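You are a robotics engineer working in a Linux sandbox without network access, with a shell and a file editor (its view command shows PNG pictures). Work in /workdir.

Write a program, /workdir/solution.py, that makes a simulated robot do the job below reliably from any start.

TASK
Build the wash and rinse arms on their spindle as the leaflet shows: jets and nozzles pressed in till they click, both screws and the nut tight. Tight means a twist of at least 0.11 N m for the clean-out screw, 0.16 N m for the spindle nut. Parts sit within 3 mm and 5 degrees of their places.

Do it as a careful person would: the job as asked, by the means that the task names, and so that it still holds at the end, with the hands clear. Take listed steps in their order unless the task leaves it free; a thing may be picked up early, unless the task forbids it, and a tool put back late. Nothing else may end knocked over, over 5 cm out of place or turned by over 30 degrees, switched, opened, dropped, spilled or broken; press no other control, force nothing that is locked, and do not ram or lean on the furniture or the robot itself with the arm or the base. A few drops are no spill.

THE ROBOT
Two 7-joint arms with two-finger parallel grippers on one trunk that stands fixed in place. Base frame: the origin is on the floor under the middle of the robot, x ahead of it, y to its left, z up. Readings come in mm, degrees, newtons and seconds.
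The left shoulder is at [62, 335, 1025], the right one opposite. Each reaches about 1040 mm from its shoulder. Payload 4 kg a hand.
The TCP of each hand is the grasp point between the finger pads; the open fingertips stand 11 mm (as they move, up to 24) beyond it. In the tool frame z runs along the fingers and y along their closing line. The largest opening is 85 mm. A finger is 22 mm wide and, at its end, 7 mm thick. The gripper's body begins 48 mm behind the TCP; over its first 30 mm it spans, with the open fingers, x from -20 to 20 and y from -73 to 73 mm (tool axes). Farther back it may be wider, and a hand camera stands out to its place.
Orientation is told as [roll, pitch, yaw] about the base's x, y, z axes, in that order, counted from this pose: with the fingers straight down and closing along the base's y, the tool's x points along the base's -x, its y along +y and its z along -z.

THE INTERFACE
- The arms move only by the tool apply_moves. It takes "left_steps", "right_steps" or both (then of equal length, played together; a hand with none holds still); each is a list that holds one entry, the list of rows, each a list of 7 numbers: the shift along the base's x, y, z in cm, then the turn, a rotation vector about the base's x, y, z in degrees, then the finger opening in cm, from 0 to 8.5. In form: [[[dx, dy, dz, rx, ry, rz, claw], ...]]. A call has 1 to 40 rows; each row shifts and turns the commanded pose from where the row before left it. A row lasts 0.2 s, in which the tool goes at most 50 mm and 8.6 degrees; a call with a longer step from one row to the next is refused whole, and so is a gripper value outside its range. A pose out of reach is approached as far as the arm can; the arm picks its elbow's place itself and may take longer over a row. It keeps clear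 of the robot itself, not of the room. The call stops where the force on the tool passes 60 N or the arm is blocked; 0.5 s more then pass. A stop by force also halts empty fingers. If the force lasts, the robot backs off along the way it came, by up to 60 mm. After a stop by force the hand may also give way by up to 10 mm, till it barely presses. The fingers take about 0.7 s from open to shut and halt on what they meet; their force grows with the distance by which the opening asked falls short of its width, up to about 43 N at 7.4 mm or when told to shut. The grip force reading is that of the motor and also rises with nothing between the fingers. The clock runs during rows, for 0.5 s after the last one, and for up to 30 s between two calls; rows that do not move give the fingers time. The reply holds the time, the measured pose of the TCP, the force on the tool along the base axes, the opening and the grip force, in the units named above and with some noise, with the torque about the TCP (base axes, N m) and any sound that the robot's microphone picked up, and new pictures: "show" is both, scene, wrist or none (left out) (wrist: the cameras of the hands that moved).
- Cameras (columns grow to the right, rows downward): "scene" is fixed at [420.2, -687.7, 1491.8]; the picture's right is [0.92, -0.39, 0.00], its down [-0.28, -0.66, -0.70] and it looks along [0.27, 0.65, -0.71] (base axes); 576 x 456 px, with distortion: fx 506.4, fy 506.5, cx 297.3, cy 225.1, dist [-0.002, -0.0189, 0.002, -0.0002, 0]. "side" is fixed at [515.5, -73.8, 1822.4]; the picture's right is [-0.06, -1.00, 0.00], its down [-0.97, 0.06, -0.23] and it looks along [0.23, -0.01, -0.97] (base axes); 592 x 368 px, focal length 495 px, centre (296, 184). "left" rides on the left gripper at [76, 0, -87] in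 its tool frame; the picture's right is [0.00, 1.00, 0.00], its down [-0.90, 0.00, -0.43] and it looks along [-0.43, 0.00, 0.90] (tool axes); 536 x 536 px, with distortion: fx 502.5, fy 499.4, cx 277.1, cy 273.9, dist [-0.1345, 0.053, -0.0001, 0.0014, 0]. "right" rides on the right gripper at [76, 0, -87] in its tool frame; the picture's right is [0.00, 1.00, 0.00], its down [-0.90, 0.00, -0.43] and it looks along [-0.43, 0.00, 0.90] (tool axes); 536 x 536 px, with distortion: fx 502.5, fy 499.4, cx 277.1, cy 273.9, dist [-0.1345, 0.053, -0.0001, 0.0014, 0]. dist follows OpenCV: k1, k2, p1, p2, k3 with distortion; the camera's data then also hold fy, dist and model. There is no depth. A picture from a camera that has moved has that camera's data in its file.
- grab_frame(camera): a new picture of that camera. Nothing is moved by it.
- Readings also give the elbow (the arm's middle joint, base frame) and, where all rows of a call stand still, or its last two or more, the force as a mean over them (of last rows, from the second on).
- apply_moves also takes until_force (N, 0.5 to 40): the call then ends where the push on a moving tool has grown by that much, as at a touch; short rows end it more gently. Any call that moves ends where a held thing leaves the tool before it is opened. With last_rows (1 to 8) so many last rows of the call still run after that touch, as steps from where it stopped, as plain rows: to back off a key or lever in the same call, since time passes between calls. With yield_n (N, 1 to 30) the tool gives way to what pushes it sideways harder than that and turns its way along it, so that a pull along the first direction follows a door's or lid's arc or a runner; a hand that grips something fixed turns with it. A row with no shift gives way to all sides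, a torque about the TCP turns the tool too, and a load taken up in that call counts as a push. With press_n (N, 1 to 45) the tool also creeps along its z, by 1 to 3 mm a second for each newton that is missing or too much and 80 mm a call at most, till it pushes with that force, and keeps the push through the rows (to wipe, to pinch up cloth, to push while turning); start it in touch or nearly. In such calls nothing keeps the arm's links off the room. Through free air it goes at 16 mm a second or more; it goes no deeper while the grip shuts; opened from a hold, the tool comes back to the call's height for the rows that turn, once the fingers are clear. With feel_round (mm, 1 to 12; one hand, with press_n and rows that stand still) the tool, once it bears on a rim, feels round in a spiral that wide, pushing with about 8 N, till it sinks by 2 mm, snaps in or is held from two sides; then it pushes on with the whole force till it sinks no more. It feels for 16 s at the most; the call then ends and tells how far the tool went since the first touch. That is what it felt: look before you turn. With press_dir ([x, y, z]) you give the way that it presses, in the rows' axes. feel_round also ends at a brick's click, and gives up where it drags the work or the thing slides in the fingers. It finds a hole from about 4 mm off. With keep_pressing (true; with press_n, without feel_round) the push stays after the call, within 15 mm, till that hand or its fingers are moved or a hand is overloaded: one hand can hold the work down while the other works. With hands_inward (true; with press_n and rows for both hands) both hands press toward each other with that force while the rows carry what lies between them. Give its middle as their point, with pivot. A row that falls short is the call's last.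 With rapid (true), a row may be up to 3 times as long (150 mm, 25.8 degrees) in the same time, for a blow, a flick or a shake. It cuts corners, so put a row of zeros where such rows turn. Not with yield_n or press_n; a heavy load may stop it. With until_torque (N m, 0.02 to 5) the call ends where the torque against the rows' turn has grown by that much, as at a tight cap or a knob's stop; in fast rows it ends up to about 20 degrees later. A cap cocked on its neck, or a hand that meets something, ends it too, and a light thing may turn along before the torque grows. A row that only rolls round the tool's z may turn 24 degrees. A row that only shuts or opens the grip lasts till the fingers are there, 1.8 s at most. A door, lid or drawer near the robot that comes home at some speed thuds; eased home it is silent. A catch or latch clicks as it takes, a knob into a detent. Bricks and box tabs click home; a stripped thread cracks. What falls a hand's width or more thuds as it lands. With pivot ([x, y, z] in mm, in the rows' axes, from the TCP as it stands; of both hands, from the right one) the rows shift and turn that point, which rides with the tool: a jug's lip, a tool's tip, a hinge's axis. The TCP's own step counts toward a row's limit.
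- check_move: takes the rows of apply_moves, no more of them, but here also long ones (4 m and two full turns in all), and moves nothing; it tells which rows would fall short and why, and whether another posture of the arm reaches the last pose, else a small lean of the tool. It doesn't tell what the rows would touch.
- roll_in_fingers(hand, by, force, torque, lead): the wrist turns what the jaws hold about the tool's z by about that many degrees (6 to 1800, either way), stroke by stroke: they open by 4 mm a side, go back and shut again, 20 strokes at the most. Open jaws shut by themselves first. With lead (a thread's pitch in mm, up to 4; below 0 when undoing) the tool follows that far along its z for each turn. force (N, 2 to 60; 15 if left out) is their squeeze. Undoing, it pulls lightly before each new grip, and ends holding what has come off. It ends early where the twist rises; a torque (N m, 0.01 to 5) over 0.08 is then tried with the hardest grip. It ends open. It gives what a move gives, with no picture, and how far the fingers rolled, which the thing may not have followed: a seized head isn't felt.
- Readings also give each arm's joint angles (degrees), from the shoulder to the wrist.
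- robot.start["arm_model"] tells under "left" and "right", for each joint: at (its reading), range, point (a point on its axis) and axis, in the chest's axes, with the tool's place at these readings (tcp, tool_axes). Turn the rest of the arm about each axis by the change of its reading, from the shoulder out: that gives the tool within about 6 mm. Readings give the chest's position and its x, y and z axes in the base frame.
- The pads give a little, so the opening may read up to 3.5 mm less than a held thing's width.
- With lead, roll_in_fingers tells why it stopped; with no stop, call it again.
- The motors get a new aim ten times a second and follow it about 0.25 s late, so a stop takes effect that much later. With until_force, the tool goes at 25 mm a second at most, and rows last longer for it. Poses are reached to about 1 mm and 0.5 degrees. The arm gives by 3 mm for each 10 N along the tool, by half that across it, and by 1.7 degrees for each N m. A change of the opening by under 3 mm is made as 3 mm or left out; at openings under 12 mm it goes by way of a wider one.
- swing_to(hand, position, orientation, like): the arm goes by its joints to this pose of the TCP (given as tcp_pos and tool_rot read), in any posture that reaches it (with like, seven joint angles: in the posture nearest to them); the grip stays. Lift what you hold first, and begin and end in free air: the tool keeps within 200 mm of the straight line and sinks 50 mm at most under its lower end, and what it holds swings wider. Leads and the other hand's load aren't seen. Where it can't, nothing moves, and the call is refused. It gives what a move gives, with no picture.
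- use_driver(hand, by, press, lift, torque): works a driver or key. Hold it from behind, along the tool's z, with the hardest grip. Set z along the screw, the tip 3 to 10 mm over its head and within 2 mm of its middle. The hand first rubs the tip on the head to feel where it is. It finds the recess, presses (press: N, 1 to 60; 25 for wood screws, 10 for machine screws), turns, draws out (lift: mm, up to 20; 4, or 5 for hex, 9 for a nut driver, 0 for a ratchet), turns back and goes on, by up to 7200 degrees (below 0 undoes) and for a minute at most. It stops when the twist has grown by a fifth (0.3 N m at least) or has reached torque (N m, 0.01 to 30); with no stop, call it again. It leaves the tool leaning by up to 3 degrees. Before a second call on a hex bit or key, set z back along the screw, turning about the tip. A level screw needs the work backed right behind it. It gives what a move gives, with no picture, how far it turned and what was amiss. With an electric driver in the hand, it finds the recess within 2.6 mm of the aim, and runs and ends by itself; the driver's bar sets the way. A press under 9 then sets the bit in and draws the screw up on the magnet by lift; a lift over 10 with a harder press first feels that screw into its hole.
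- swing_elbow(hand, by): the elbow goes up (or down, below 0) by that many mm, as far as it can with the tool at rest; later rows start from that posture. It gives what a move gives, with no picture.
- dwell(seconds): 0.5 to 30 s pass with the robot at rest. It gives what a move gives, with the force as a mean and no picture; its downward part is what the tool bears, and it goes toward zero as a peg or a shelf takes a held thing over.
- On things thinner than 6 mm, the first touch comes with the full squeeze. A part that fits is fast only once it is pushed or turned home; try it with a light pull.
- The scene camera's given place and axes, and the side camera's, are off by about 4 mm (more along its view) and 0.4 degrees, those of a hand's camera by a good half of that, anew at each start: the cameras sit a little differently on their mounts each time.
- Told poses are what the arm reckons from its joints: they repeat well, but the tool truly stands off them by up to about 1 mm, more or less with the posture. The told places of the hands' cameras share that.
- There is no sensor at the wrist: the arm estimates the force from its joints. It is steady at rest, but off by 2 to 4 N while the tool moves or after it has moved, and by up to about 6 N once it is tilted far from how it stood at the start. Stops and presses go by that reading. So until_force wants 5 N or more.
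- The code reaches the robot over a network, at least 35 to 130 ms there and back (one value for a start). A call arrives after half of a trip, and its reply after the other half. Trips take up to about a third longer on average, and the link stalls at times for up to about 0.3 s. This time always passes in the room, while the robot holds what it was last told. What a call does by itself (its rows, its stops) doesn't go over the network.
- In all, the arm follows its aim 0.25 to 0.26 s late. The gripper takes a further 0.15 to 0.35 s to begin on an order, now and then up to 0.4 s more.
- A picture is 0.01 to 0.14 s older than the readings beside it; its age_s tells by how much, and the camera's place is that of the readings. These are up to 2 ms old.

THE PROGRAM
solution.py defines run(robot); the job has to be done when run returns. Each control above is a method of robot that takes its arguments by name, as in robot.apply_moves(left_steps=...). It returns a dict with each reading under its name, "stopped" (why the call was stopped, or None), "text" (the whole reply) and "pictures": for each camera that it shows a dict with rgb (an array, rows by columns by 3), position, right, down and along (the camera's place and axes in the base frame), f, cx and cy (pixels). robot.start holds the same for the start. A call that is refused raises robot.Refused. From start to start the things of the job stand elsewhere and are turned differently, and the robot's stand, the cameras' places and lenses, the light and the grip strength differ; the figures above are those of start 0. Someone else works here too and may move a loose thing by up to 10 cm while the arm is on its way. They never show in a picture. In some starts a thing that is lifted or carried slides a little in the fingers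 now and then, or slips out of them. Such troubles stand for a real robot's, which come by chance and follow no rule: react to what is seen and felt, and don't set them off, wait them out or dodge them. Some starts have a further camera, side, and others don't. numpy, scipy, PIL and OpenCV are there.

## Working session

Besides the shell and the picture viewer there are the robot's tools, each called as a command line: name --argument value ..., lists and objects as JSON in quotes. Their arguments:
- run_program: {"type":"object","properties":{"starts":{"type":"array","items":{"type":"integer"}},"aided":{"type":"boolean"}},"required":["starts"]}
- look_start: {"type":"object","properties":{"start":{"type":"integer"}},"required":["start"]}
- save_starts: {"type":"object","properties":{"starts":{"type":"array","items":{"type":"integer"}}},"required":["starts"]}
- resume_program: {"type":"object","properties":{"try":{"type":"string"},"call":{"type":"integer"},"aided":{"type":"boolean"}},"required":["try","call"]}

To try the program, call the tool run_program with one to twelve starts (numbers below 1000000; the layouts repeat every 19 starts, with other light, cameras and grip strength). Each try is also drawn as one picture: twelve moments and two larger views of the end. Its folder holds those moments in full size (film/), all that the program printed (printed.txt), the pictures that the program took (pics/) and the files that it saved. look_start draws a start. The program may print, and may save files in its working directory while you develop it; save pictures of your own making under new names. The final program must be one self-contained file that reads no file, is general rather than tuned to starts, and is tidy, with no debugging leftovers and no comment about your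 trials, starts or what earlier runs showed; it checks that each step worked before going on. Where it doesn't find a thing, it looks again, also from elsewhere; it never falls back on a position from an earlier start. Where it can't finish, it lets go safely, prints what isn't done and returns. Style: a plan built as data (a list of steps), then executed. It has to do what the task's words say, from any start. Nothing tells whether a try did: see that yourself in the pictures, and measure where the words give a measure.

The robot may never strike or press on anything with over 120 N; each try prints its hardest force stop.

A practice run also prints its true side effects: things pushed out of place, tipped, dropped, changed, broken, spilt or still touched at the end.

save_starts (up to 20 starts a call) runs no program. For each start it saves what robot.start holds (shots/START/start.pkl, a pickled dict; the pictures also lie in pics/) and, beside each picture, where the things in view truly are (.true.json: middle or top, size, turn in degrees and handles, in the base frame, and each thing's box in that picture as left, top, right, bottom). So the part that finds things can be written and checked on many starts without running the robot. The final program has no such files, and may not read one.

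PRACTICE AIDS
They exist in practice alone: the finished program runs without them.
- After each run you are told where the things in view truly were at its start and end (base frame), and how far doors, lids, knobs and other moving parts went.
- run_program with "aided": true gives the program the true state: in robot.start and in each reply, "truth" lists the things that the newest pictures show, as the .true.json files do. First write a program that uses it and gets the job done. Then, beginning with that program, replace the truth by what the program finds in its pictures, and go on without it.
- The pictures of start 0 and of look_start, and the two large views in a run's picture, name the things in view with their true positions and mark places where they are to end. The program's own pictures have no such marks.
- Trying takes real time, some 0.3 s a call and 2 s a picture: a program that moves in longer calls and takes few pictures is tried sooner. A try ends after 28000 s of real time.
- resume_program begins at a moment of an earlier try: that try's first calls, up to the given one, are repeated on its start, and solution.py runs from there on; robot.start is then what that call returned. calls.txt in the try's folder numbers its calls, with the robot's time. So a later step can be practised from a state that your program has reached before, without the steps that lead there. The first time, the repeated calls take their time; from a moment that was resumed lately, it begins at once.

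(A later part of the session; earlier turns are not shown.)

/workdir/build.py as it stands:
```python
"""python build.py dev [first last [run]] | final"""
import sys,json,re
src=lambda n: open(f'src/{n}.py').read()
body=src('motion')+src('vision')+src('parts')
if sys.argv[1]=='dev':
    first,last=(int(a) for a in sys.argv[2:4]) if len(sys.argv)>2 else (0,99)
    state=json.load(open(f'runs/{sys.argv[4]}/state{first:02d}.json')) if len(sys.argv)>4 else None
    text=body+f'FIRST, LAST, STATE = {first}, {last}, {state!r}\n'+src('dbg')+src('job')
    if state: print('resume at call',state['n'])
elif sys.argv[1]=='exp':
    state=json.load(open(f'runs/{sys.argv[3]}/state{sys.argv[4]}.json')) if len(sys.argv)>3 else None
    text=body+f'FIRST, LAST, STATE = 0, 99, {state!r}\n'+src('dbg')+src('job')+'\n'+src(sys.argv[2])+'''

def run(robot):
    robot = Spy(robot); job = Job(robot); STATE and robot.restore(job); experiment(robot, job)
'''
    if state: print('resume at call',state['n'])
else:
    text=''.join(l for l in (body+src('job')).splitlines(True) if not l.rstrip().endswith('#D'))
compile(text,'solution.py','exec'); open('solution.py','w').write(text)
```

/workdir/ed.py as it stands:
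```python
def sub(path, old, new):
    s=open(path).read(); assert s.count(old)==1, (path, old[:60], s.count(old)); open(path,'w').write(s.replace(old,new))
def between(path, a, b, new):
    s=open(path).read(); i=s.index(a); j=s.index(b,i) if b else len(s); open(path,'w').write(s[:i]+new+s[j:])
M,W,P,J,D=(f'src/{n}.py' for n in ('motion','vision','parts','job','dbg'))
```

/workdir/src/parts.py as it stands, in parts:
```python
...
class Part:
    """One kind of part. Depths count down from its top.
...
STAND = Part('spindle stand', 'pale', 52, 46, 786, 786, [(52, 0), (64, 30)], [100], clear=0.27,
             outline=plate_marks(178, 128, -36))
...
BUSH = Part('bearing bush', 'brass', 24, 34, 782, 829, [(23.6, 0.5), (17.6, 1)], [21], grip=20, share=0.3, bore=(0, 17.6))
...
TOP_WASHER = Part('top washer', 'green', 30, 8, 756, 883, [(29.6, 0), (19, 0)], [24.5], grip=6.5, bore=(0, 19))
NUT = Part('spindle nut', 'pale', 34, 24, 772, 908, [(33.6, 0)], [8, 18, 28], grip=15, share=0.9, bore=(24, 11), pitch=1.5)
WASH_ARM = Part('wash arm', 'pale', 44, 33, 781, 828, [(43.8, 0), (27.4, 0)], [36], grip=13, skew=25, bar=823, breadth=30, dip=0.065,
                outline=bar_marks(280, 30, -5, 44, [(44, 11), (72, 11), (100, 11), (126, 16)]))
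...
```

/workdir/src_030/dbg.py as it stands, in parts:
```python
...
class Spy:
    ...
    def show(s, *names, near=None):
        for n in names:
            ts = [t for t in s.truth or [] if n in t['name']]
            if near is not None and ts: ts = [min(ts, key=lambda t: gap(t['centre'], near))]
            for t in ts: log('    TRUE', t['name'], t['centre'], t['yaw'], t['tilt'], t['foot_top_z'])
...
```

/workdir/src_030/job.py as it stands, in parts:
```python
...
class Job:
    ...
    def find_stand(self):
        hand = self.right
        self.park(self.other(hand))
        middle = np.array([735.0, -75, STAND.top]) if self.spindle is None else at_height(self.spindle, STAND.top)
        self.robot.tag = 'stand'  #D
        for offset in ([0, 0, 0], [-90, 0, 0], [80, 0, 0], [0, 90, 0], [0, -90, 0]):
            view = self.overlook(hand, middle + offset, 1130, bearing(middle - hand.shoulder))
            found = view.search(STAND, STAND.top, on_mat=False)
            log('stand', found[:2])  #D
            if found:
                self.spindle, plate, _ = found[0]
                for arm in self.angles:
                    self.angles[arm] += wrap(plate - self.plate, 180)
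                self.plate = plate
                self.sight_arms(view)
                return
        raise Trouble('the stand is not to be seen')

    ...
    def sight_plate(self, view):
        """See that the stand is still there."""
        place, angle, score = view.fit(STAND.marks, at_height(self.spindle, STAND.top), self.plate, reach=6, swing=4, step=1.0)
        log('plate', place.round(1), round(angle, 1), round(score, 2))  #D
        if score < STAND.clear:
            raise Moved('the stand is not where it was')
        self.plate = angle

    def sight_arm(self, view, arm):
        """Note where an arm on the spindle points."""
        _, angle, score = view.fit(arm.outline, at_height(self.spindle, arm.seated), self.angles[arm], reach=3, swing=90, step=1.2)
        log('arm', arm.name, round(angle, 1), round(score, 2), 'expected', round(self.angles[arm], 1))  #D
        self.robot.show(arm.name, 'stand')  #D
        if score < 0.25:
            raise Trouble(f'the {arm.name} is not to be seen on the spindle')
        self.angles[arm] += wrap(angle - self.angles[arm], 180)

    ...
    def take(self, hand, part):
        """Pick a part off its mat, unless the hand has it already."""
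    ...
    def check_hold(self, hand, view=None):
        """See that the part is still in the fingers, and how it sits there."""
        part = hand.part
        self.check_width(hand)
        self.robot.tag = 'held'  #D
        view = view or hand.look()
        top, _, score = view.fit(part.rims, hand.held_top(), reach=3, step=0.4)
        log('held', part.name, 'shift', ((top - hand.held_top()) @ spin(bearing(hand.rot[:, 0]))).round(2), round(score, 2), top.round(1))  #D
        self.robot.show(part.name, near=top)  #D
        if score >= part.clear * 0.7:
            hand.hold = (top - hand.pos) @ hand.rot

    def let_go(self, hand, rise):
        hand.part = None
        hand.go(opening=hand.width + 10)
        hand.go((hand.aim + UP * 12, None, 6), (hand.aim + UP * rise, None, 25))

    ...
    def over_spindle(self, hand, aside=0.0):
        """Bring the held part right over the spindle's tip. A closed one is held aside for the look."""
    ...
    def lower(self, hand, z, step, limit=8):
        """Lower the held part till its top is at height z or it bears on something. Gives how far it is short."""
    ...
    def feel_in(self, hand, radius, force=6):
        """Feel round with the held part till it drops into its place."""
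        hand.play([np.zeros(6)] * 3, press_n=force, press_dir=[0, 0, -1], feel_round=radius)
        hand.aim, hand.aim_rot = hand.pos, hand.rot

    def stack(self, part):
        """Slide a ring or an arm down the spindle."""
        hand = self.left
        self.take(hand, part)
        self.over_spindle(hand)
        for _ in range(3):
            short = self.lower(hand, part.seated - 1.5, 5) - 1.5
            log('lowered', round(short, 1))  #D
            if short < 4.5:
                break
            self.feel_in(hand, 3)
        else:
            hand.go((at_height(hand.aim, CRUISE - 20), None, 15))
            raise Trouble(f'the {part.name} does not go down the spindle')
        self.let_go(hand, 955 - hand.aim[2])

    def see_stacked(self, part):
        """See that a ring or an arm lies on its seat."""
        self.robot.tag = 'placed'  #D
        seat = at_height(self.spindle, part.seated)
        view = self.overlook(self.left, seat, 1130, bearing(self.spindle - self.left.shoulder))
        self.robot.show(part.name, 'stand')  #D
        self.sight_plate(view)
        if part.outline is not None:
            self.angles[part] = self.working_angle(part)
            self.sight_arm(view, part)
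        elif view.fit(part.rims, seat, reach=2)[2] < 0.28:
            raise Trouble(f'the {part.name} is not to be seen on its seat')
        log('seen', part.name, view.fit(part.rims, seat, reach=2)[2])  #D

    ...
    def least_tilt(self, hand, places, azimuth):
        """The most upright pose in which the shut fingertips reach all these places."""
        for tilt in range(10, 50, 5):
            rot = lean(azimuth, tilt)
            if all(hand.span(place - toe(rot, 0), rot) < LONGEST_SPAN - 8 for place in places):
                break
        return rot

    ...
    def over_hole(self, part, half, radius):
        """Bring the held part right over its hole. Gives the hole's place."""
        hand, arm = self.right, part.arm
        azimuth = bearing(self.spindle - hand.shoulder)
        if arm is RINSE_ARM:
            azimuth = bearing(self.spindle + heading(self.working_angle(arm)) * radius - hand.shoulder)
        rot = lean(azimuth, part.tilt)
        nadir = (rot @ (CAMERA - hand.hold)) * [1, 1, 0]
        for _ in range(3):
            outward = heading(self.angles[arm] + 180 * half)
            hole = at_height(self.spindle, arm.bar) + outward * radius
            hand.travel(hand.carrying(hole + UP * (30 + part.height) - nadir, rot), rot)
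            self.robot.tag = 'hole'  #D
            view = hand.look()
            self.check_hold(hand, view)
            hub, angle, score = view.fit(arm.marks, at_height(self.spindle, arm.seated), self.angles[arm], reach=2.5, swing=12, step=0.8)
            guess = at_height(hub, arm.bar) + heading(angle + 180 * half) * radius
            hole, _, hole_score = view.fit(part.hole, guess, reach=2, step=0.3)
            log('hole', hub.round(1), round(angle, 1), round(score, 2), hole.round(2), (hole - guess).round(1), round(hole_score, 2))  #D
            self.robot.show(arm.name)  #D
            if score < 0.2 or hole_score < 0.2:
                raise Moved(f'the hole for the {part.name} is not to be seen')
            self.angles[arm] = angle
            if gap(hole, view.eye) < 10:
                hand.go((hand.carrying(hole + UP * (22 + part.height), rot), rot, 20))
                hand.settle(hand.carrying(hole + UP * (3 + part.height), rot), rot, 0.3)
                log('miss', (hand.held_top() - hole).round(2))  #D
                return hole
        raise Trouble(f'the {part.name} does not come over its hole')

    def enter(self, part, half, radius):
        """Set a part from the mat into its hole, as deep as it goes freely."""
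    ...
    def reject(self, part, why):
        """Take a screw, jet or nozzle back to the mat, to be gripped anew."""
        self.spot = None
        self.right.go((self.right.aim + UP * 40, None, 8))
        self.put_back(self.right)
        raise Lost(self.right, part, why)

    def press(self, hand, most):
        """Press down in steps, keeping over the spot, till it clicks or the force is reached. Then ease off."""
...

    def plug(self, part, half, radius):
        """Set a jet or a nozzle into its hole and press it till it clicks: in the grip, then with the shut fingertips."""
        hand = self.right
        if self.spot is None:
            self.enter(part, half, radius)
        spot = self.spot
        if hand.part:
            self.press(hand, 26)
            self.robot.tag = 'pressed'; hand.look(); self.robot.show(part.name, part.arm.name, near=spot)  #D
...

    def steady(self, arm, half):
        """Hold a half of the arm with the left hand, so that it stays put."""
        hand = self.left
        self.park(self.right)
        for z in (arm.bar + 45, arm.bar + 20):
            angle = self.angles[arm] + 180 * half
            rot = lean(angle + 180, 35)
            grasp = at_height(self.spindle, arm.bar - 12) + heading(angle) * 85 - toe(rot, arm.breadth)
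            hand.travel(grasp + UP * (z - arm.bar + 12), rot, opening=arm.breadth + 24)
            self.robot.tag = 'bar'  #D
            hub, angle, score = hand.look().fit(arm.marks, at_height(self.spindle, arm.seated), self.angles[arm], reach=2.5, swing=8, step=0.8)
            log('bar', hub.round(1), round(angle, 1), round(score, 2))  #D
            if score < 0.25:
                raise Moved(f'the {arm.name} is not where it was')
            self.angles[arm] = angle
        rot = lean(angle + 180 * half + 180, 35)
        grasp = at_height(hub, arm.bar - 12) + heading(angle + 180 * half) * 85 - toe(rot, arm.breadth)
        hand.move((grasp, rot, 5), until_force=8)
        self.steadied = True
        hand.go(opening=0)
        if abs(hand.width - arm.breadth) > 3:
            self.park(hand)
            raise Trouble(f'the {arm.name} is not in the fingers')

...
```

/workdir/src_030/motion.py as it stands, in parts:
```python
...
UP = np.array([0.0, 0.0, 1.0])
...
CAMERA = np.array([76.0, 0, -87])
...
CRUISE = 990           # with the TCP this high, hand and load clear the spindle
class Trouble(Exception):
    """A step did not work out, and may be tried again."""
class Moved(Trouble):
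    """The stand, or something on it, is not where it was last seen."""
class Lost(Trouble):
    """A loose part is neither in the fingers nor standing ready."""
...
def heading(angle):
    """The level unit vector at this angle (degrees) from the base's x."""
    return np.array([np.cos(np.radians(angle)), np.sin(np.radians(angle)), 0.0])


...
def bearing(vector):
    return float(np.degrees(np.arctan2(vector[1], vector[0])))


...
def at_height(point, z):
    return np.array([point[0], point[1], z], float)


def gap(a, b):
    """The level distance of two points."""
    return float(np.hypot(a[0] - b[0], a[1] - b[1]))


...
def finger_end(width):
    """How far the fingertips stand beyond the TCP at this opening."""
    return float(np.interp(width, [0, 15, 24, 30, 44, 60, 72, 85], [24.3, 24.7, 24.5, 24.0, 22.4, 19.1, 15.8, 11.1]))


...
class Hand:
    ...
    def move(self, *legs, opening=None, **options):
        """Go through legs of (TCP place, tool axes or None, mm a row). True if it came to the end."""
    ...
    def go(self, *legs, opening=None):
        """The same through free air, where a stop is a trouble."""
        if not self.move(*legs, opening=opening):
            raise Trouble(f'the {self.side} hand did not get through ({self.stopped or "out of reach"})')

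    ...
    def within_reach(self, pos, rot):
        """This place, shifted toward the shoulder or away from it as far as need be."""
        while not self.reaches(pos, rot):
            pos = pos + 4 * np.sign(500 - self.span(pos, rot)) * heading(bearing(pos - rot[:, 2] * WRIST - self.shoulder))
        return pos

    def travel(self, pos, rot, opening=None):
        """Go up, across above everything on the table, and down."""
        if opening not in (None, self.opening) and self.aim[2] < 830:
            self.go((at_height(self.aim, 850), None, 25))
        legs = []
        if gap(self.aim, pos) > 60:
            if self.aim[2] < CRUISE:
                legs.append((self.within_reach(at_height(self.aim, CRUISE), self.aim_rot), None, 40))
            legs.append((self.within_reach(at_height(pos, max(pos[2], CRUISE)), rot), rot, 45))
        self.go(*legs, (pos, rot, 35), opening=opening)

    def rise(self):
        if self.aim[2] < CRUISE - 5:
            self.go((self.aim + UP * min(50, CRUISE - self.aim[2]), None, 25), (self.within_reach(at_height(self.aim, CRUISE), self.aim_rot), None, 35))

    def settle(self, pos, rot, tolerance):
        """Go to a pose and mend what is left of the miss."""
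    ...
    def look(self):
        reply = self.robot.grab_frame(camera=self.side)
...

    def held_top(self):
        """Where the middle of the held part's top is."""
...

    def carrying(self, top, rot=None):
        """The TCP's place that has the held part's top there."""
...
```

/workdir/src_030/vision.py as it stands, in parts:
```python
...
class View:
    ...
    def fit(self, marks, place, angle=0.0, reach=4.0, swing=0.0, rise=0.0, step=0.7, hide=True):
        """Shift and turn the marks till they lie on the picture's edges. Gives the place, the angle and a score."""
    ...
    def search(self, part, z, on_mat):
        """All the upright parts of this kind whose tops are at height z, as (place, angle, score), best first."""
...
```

View /workdir/v/m.png

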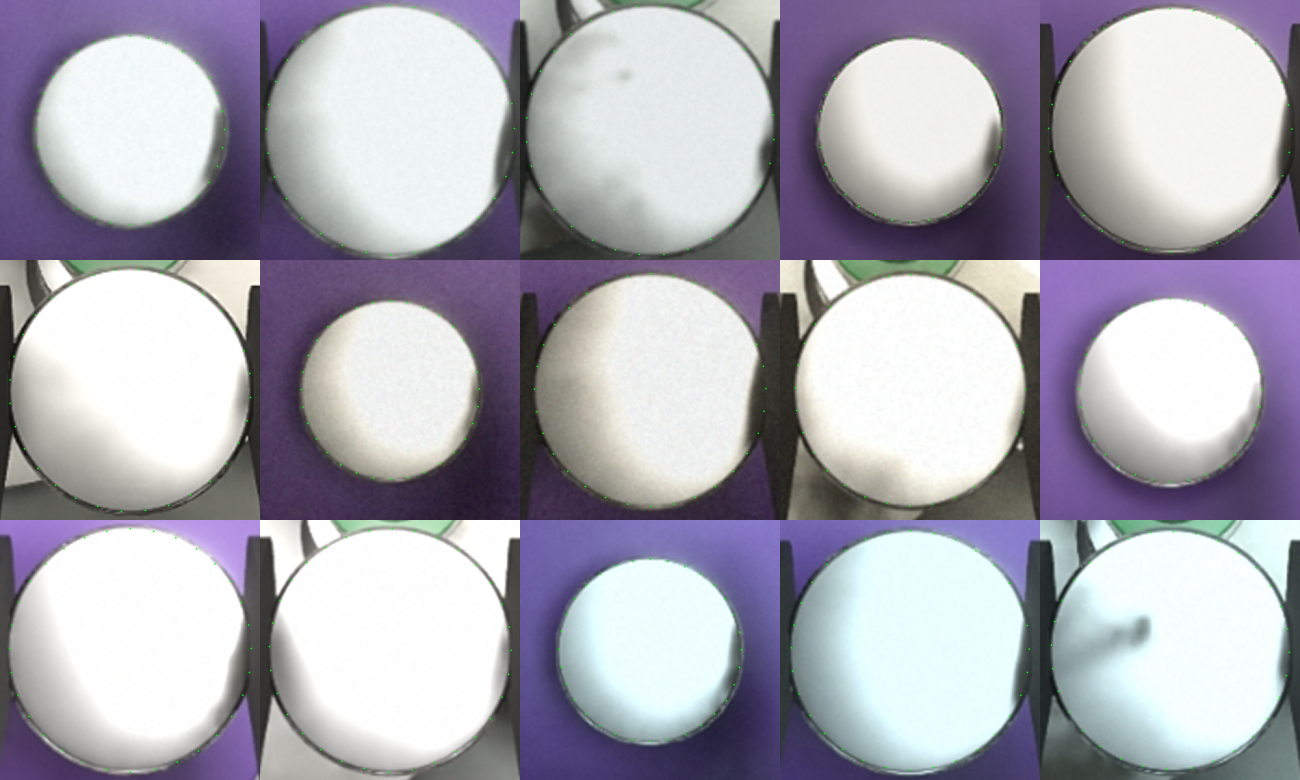

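```bash
cd /workdir && python - <<'E'
from ed import *
sub(P,"NUT = Part('spindle nut', 'pale', 34, 24, 772, 908, [(33.6, 0)]","NUT = Part('spindle nut', 'pale', 34, 24, 772, 908, [(32, 0)]")

# stand
sub(J,"""            found = view.search(STAND, STAND.top, on_mat=False)
            log('stand', found[:2])  #D
            if found:
""","""            found = view.search(STAND, STAND.top, on_mat=False)
            if self.angles and not found:       # the arms may hide its boss
                found = [view.fit(STAND.outline, middle, self.plate, reach=6, swing=4, step=1.0)]
            log('stand', found[:2])  #D
            if found and found[0][2] >= STAND.clear:
""")
sub(J,"""        place, angle, score = view.fit(STAND.marks, at_height(self.spindle, STAND.top), self.plate, reach=6, swing=4, step=1.0)
        log('plate',""","""        place, angle, score = view.fit(STAND.outline, at_height(self.spindle, STAND.top), self.plate, reach=6, swing=4, step=1.0)
        log('plate',""")

# hold
sub(J,"""        top, _, score = view.fit(part.rims, hand.held_top(), reach=3, step=0.4)
""","""        top, _, score = view.fit(part.rims, hand.held_top(), reach=3, step=0.4)
        slid, _, slid_score = view.fit(part.rims, hand.held_top(), reach=4.8, rise=6, step=0.6)
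        log('slid', (slid - top).round(1), round(slid_score - score, 2))  #D
        if slid_score > score + 0.08:
            top, score = slid, slid_score
""")
sub(J,"""    def let_go(self, hand, rise):
        hand.part = None
        hand.go(opening=hand.width + 10)
""","""    def let_go(self, hand, rise, wider=10):
        hand.part = None
        hand.go(opening=hand.width + wider)
""")

# wash arm
between(J,"    def stack(self, part):","    def see_stacked",'''    def ease_over(self, hand, edge):
        """Lower the held part slowly past an edge at this height. Where it touches, lift it and try a little aside."""
        self.lower(hand, edge + hand.part.height + 7, 5)
        over, rot = hand.pos, hand.aim_rot
        for aside in [np.zeros(3), *(heading(angle) * radius for radius in (1.6, 3.0) for angle in range(0, 360, 60))]:
            hand.settle(over + aside, rot, 0.3)
            passed = hand.move((hand.aim - UP * 16, None, 1), until_force=5)
            log('ease', aside.round(1), passed, round(hand.held_top()[2] - hand.part.height - edge, 1), hand.force)  #D
            if passed or hand.pos[2] < over[2] - 13:
                return True
            hand.move((at_height(hand.aim, over[2]), None, 4))
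        return False

    def slide_down(self, hand):
        """Lower the held part along the spindle. True once it is on its seat."""
        part = hand.part
        if part is WASH_ARM and not self.ease_over(hand, BUSH.seated):
            return False
        for _ in range(3):
            short = self.lower(hand, part.seated - 1.5, 5) - 1.5
            log('lowered', round(short, 1))  #D
            if short < 4.5:
                return True
            self.feel_in(hand, 3)
        return False

    def stack(self, part):
        """Slide a ring or an arm down the spindle."""
        hand = self.left
        self.take(hand, part)
        self.over_spindle(hand)
        if not self.slide_down(hand):
            hand.go((at_height(hand.aim, CRUISE - 20), None, 15))
            raise Trouble(f'the {part.name} does not go down the spindle')
        self.let_go(hand, 955 - hand.aim[2])

''')

# fingertip press
between(J,"    def plug(self, part, half, radius):","    def steady(",'''    def push_home(self, part, radius, ahead):
        """See where a jet or nozzle stands in its hole, and press it with the shut fingertips, this far ahead of its middle."""
        hand = self.right
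        azimuth = bearing(hand.rot[:, 0])
        rot = self.least_tilt(hand, [self.spot], azimuth)
        hand.go((at_height(self.spot - rot @ CAMERA, self.spot[2] + 52), rot, 25))
        self.robot.tag = 'stands'  #D
        top, _, score = hand.look().fit(part.rims, self.spot + UP * 2, reach=4, step=0.4)
        log('stands', (top - self.spot).round(1), round(score, 2), top.round(1)); self.robot.show(part.name, near=top)  #D
        if score >= part.clear:
            self.spot = at_height(top, part.seated)
        spot, dip = self.spot, part.arm.dip * radius
        hand.hold = np.array([-8.5 - ahead, 0, finger_end(0)])
        hand.go((hand.carrying(spot + UP * 26, rot), rot, 20), (hand.carrying(spot + UP * 14, rot), rot, 6), opening=0)
        hand.move((hand.carrying(spot - UP * (1 + dip)), None, 2))
        self.press(hand, 45)
        gone = hand.held_top()[2] < spot[2] - 6 - dip and score < part.clear
        hand.go((hand.aim + UP * 30, None, 10))
        if gone and not hand.clicked:
            self.spot = None
            raise Lost(hand, part, 'has left its hole')

    def plug(self, part, half, radius):
        """Set a jet or a nozzle into its hole and press it till it clicks: in the grip, then with the shut fingertips."""
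        hand = self.right
        if self.spot is None:
            self.enter(part, half, radius)
        spot = self.spot  #D
        if hand.part:
            self.press(hand, 26)
            self.robot.tag = 'pressed'; hand.look(); self.robot.show(part.name, part.arm.name, near=spot)  #D
            if not hand.clicked:
                self.check_hold(hand)
                if gap(hand.held_top(), self.spot) > 3.5:
                    self.reject(part, 'has tipped in the fingers')
            self.let_go(hand, 22, wider=16)
        for ahead in (0, -2.5, 2):
            if not hand.clicked:
                self.push_home(part, radius, ahead)
        self.robot.tag = 'done'; hand.look(); self.robot.show(part.name, part.arm.name, near=spot)  #D
        log('CLICKED', hand.clicked)  #D
        if not hand.clicked:
            raise Trouble(f'the {part.name} does not click')
        self.spot = None

''')
E
grep -n "stands\|CRUISE" src/job.py src/motion.py | head -30; python lg.py 030_start305 26 26 all | head -60
```

```text
src/job.py:15:        self.spot = None        # once a screw, jet or nozzle stands in its hole, where its top belongs
src/job.py:203:        """Find a part that got away, and handle it till it stands upright to be taken as usual."""
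src/job.py:257:        """Look over the hand's mat. Gives what stands there as posts, and a bare spot on the table."""
src/job.py:371:            hand.go((at_height(hand.aim, CRUISE - 20), None, 15))
src/job.py:521:        """See where a jet or nozzle stands in its hole, and press it with the shut fingertips, this far ahead of its middle."""
src/job.py:526:        self.robot.tag = 'stands'  #D
src/job.py:528:        log('stands', (top - self.spot).round(1), round(score, 2), top.round(1)); self.robot.show(part.name, near=top)  #D
src/motion.py:14:CRUISE = 990           # with the TCP this high, hand and load clear the spindle
src/motion.py:120:        self.astray, self.ready = None, None        # a part that got away, and its top's place once it stands again
src/motion.py:160:            self.swing(self.within_reach(at_height(pos, CRUISE), rot), rot)
src/motion.py:218:            if self.aim[2] < CRUISE:
src/motion.py:219:                legs.append((self.within_reach(at_height(self.aim, CRUISE), self.aim_rot), None, 40))
src/motion.py:220:            legs.append((self.within_reach(at_height(pos, max(pos[2], CRUISE)), rot), rot, 45))
src/motion.py:224:        if self.aim[2] < CRUISE - 5:
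src/motion.py:225:            self.go((self.aim + UP * min(50, CRUISE - self.aim[2]), None, 25), (self.within_reach(at_height(self.aim, CRUISE), self.aim_rot), None, 35))
=== 26 press a rinse nozzle into the rinse arm till it clicks call 464 t=880.1
 465 r 10 [600.1,-344.6,1029.6] [0.2,35.2,-180.0] F[2.2,-0.6,-1.5] Tz-0.02 w85.2 t883.0/1560
find rinse nozzle [([662.7,-314.4],0,0.55)]
 467 r 7 [665.2,-314.0,823.9] [0.0,20.3,180.0] F[2.3,-0.7,-0.6] Tz0.05 w24.0 t885.2/1569
near [ 660.35 -314.37 768. ] 0.0 0.51 0.95
 TRUE rinse nozzle [702.0,15.0,873.0] 102.0 3 [863.0,883.0]
 469 r 2 [660.7,-314.6,798.7] [0.0,20.0,180.0] F[2.2,-1.0,0.3] Tz0.11 w24.0 t886.3/1574
 470 r 4 {until_force: 9} [660.6,-314.6,784.3] [0.0,20.1,180.0] F[1.6,-0.5,-0.2] Tz-0.03 w24.0 t887.7/1579
 471 r 1 [660.5,-314.5,784.1] [0.0,20.1,-180.0] F[1.8,-0.5,0.0] Tz-0.03 w13.9 t889.0/1584
 472 r 6 [661.7,-314.8,829.8] [0.0,20.1,179.9] F[1.6,-1.7,-0.9] Tz0.11 w13.9 t890.8/1591
held rinse nozzle shift [-0.64 -0.16 0. ] 0.49 [ 660.8 -315. 813.5]
 TRUE rinse nozzle [702.0,15.0,873.0] 102.0 3 [862.0,883.0]
 474 r 11 [762.5,-194.2,937.8] [-0.2,20.3,-168.5] F[1.0,-0.5,0.0] Tz0.09 w13.9 t893.6/1603
held rinse nozzle shift [-0.03 0.17 0. ] 0.52 [ 761.6 -194.3 921.5]
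 TRUE rinse nozzle [702.0,15.0,873.0] 102.0 3 [862.0,883.0]
hole [752.5 -84.7 875. ] -243.0 0.47 [ 803.65 -184.73 872. ] [ 0.2 -0.2 0. ] 0.42
 TRUE rinse arm [753.0,-85.0,863.0] 117.0 1 [849.0,877.0]
 476 r 3 [804.4,-184.4,929.6] [-0.1,20.2,-168.5] F[1.0,-0.3,-0.7] Tz-0.07 w13.9 t895.2/1609
 477 r 4 [804.2,-184.5,911.6] [0.3,19.8,-168.3] F[2.0,-0.3,-0.8] Tz0.0 w13.9 t896.5/1614
 478 r 1 [804.3,-184.4,911.7] [0.3,19.8,-168.4] F[2.0,-0.4,-0.7] Tz0.01 w13.9 t897.3/1616
 479 r 1 [805.1,-184.8,910.5] [-0.2,20.1,-168.5] F[1.3,-0.6,0.1] Tz0.01 w13.9 t898.0/1618
 480 r 1 [804.0,-184.5,910.4] [-0.1,20.1,-168.5] F[1.3,-1.1,0.0] Tz0.07 w13.9 t898.8/1621
miss [-0.56 0.08 22.1 ]
 481 r 5 [804.5,-184.5,906.8] [-0.1,20.3,-168.5] F[0.0,-1.2,4.2] Tz0.14 w13.9 t900.4/1627
entered 2.2 [-0. 0.1 18.5] [ 0. -1.2 4.2]
 TRUE rinse nozzle [701.0,14.0,874.0] 102.0 3 [863.0,884.0]
 TRUE rinse arm [753.0,-86.0,863.0] 117.0 0 [850.0,876.0]
 483 r 3 {press_n: 9,press_dir: [0,0,-1],feel_round: 2} [804.6,-184.9,902.0] [-0.3,20.4,-167.8] F[1.0,2.2,6.9] Tz-0.03 w13.9 t917.2/1697 the right tool went since the first touch: [-0.2,-0.5,-4.4]
felt -2.6 [ 0.1 -0.3 13.7] [1. 2.2 6.9]
 484 r 1 [804.8,-185.0,901.6] [-0.5,20.3,-168.7] F[-0.2,2.5,11.5] Tz0.03 w13.9 t918.0/1700
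 485 r 1 [804.3,-184.9,900.4] [-0.6,20.5,-168.8] F[-0.1,3.0,13.6] Tz0.01 w13.9 t918.8/1703
 486 r 1 [804.5,-184.7,900.3] [-0.5,20.7,-168.7] F[-1.4,2.7,18.0] Tz0.03 w13.9 t919.5/1706
 487 r 1 [804.8,-184.6,900.0] [-0.6,20.9,-168.7] F[-2.4,3.0,21.7] Tz0.04 w13.9 t920.3/1709
 488 r 1 [804.6,-184.9,898.8] [-0.6,21.3,-168.8] F[-0.3,3.7,22.2] Tz0.01 w13.9 t921.0/1713
 489 r 1 [804.5,-184.8,895.0] [-0.7,21.4,-168.7] F[0.1,4.3,23.5] Tz0.05 w13.9 t921.8/1716
 490 r 1 [805.1,-184.7,892.7] [-0.8,21.4,-168.8] F[-0.9,3.7,25.0] Tz-0.06 w13.9 t922.6/1719
 491 r 1 [804.4,-184.9,892.7] [-0.9,21.8,-168.9] F[1.7,4.1,28.0] Tz-0.03 w13.9 t923.3/1722
pressed False [ 1.7 4.1 28. ] [-0.2 0.9 -7.6]
 492 r 4 [804.9,-185.0,893.4] [-0.6,20.3,-168.8] F[2.0,2.0,6.2] Tz0.01 w13.9 t924.7/1729
 TRUE rinse nozzle [702.0,14.0,878.0] 102.0 3 [868.0,889.0]
 TRUE rinse arm [753.0,-86.0,863.0] 117.0 2 [847.0,879.0]
held rinse nozzle shift [-2.06 -0.1 0. ] 0.43 [ 802. -185.5 877.1]
 TRUE rinse nozzle [702.0,14.0,878.0] 102.0 3 [868.0,889.0]
 495 r 1 [804.4,-184.6,896.5] [-0.5,20.4,-168.8] F[2.6,0.6,0.5] Tz-0.01 w24.0 t926.9/1742
 496 r 3 [803.0,-188.3,908.1] [-0.1,19.8,-168.7] F[2.1,-1.1,-1.2] Tz0.03 w24.5 t928.1/1747
 497 r 2 [808.7,-184.2,924.8] [-0.2,15.2,-168.6] F[1.6,-0.5,-0.4] Tz-0.15 w0.0 t929.2/1751
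 498 r 9 [810.1,-185.5,913.0] [-0.2,15.6,-168.7] F[1.2,-1.2,5.7] Tz-0.06 w0.0 t931.5/1760
 499 r 1 [809.2,-185.9,912.2] [0.0,15.7,-169.0] F[3.5,-2.2,7.2] Tz-0.07 w0.0 t932.3/1763
 500 r 1 [808.6,-185.8,910.5] [0.1,15.8,-169.0] F[3.3,-2.2,9.1] Tz0.0 w0.0 t933.1/1766
 501 r 1 [808.8,-185.5,909.4] [0.2,16.0,-168.9] F[4.0,-2.7,11.9] Tz0.05 w0.0 t933.8/1769
 502 r 1 [809.3,-185.0,909.1] [0.2,16.2,-168.9] F[3.3,-2.8,15.6] Tz0.03 w0.0 t934.6/1772
 503 r 1 [808.8,-185.2,908.9] [0.2,16.6,-169.0] F[6.5,-2.8,18.5] Tz0.08 w0.0 t935.3/1775
 504 r 1 [808.9,-185.0,908.3] [0.2,16.9,-169.0] F[6.9,-2.0,21.4] Tz0.07 w0.0 t936.1/1778
 505 r 1 [809.2,-185.2,907.9] [0.1,17.2,-169.0] F[6.8,-1.3,24.2] Tz0.05 w0.0 t936.9/1781
 506 r 1 [809.2,-185.3,907.8] [0.1,17.4,-169.0] F[6.4,-1.9,28.3] Tz0.09 w0.0 t937.6/1785
 507 r 10 {press_n: 45,press_dir: [-0.3,0.0,-1.0]} [809.4,-186.1,907.5] [0.1,18.7,-169.1] F[1.0,-1.3,2.3] Tz0.12 w0.0 t940.7/1797 STOP hand): the arm was blocked; the commanded pose is
pressed False [ 1. -1.3 2.3] [ 2.7 -1. -3. ]
 508 r 1 [810.4,-186.0,907.6] [0.2,18.7,-169.1] F[0.9,-1.4,1.7] Tz0.03 w0.0 t941.5/1800
 509 r 3 [810.4,-185.0,936.5] [0.2,18.7,-169.0] F[1.6,-0.4,-1.4] Tz-0.02 w0.0 t942.6/1804
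 TRUE rinse nozzle [704.0,15.0,879.0] 101.0 3 [868.0,889.0]
```

```bash
cd /workdir && python - <<'E'
from ed import *
between(M,"    def travel(self","    def rise(self)",'''    def travel(self, pos, rot, opening=None, height=CRUISE):
        """Go up, across at a height that clears what is on the way, and down."""
        if opening not in (None, self.opening) and self.aim[2] < 830:
            self.go((at_height(self.aim, 850), None, 25))
        legs = []
        if gap(self.aim, pos) > 60:
            if self.aim[2] < height:
                legs.append((self.within_reach(at_height(self.aim, height), self.aim_rot), None, 40))
            legs.append((self.within_reach(at_height(pos, max(pos[2], height)), rot), rot, 45))
        self.go(*legs, (pos, rot, 35), opening=opening)

''')
sub(J,"""            hand.travel(hand.carrying(hole + UP * (30 + part.height) - nadir, rot), rot)
""","""            pos = hand.carrying(hole + UP * (30 + part.height) - nadir, rot)
            hand.travel(pos, rot, height=pos[2] if hand.aim[1] < self.spindle[1] - 130 else CRUISE)
""")
sub(J,"self.let_go(hand, 22, wider=16)","self.let_go(hand, 30, wider=16)")
sub(J,"""        if score < 0.25:
            raise Trouble(f'the {arm.name} is not to be seen on the spindle')""","""        if score < 0.25:
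            raise Moved(f'the {arm.name} is not to be seen on the spindle')""")
E
python build.py dev
```

```text
(no output)
```

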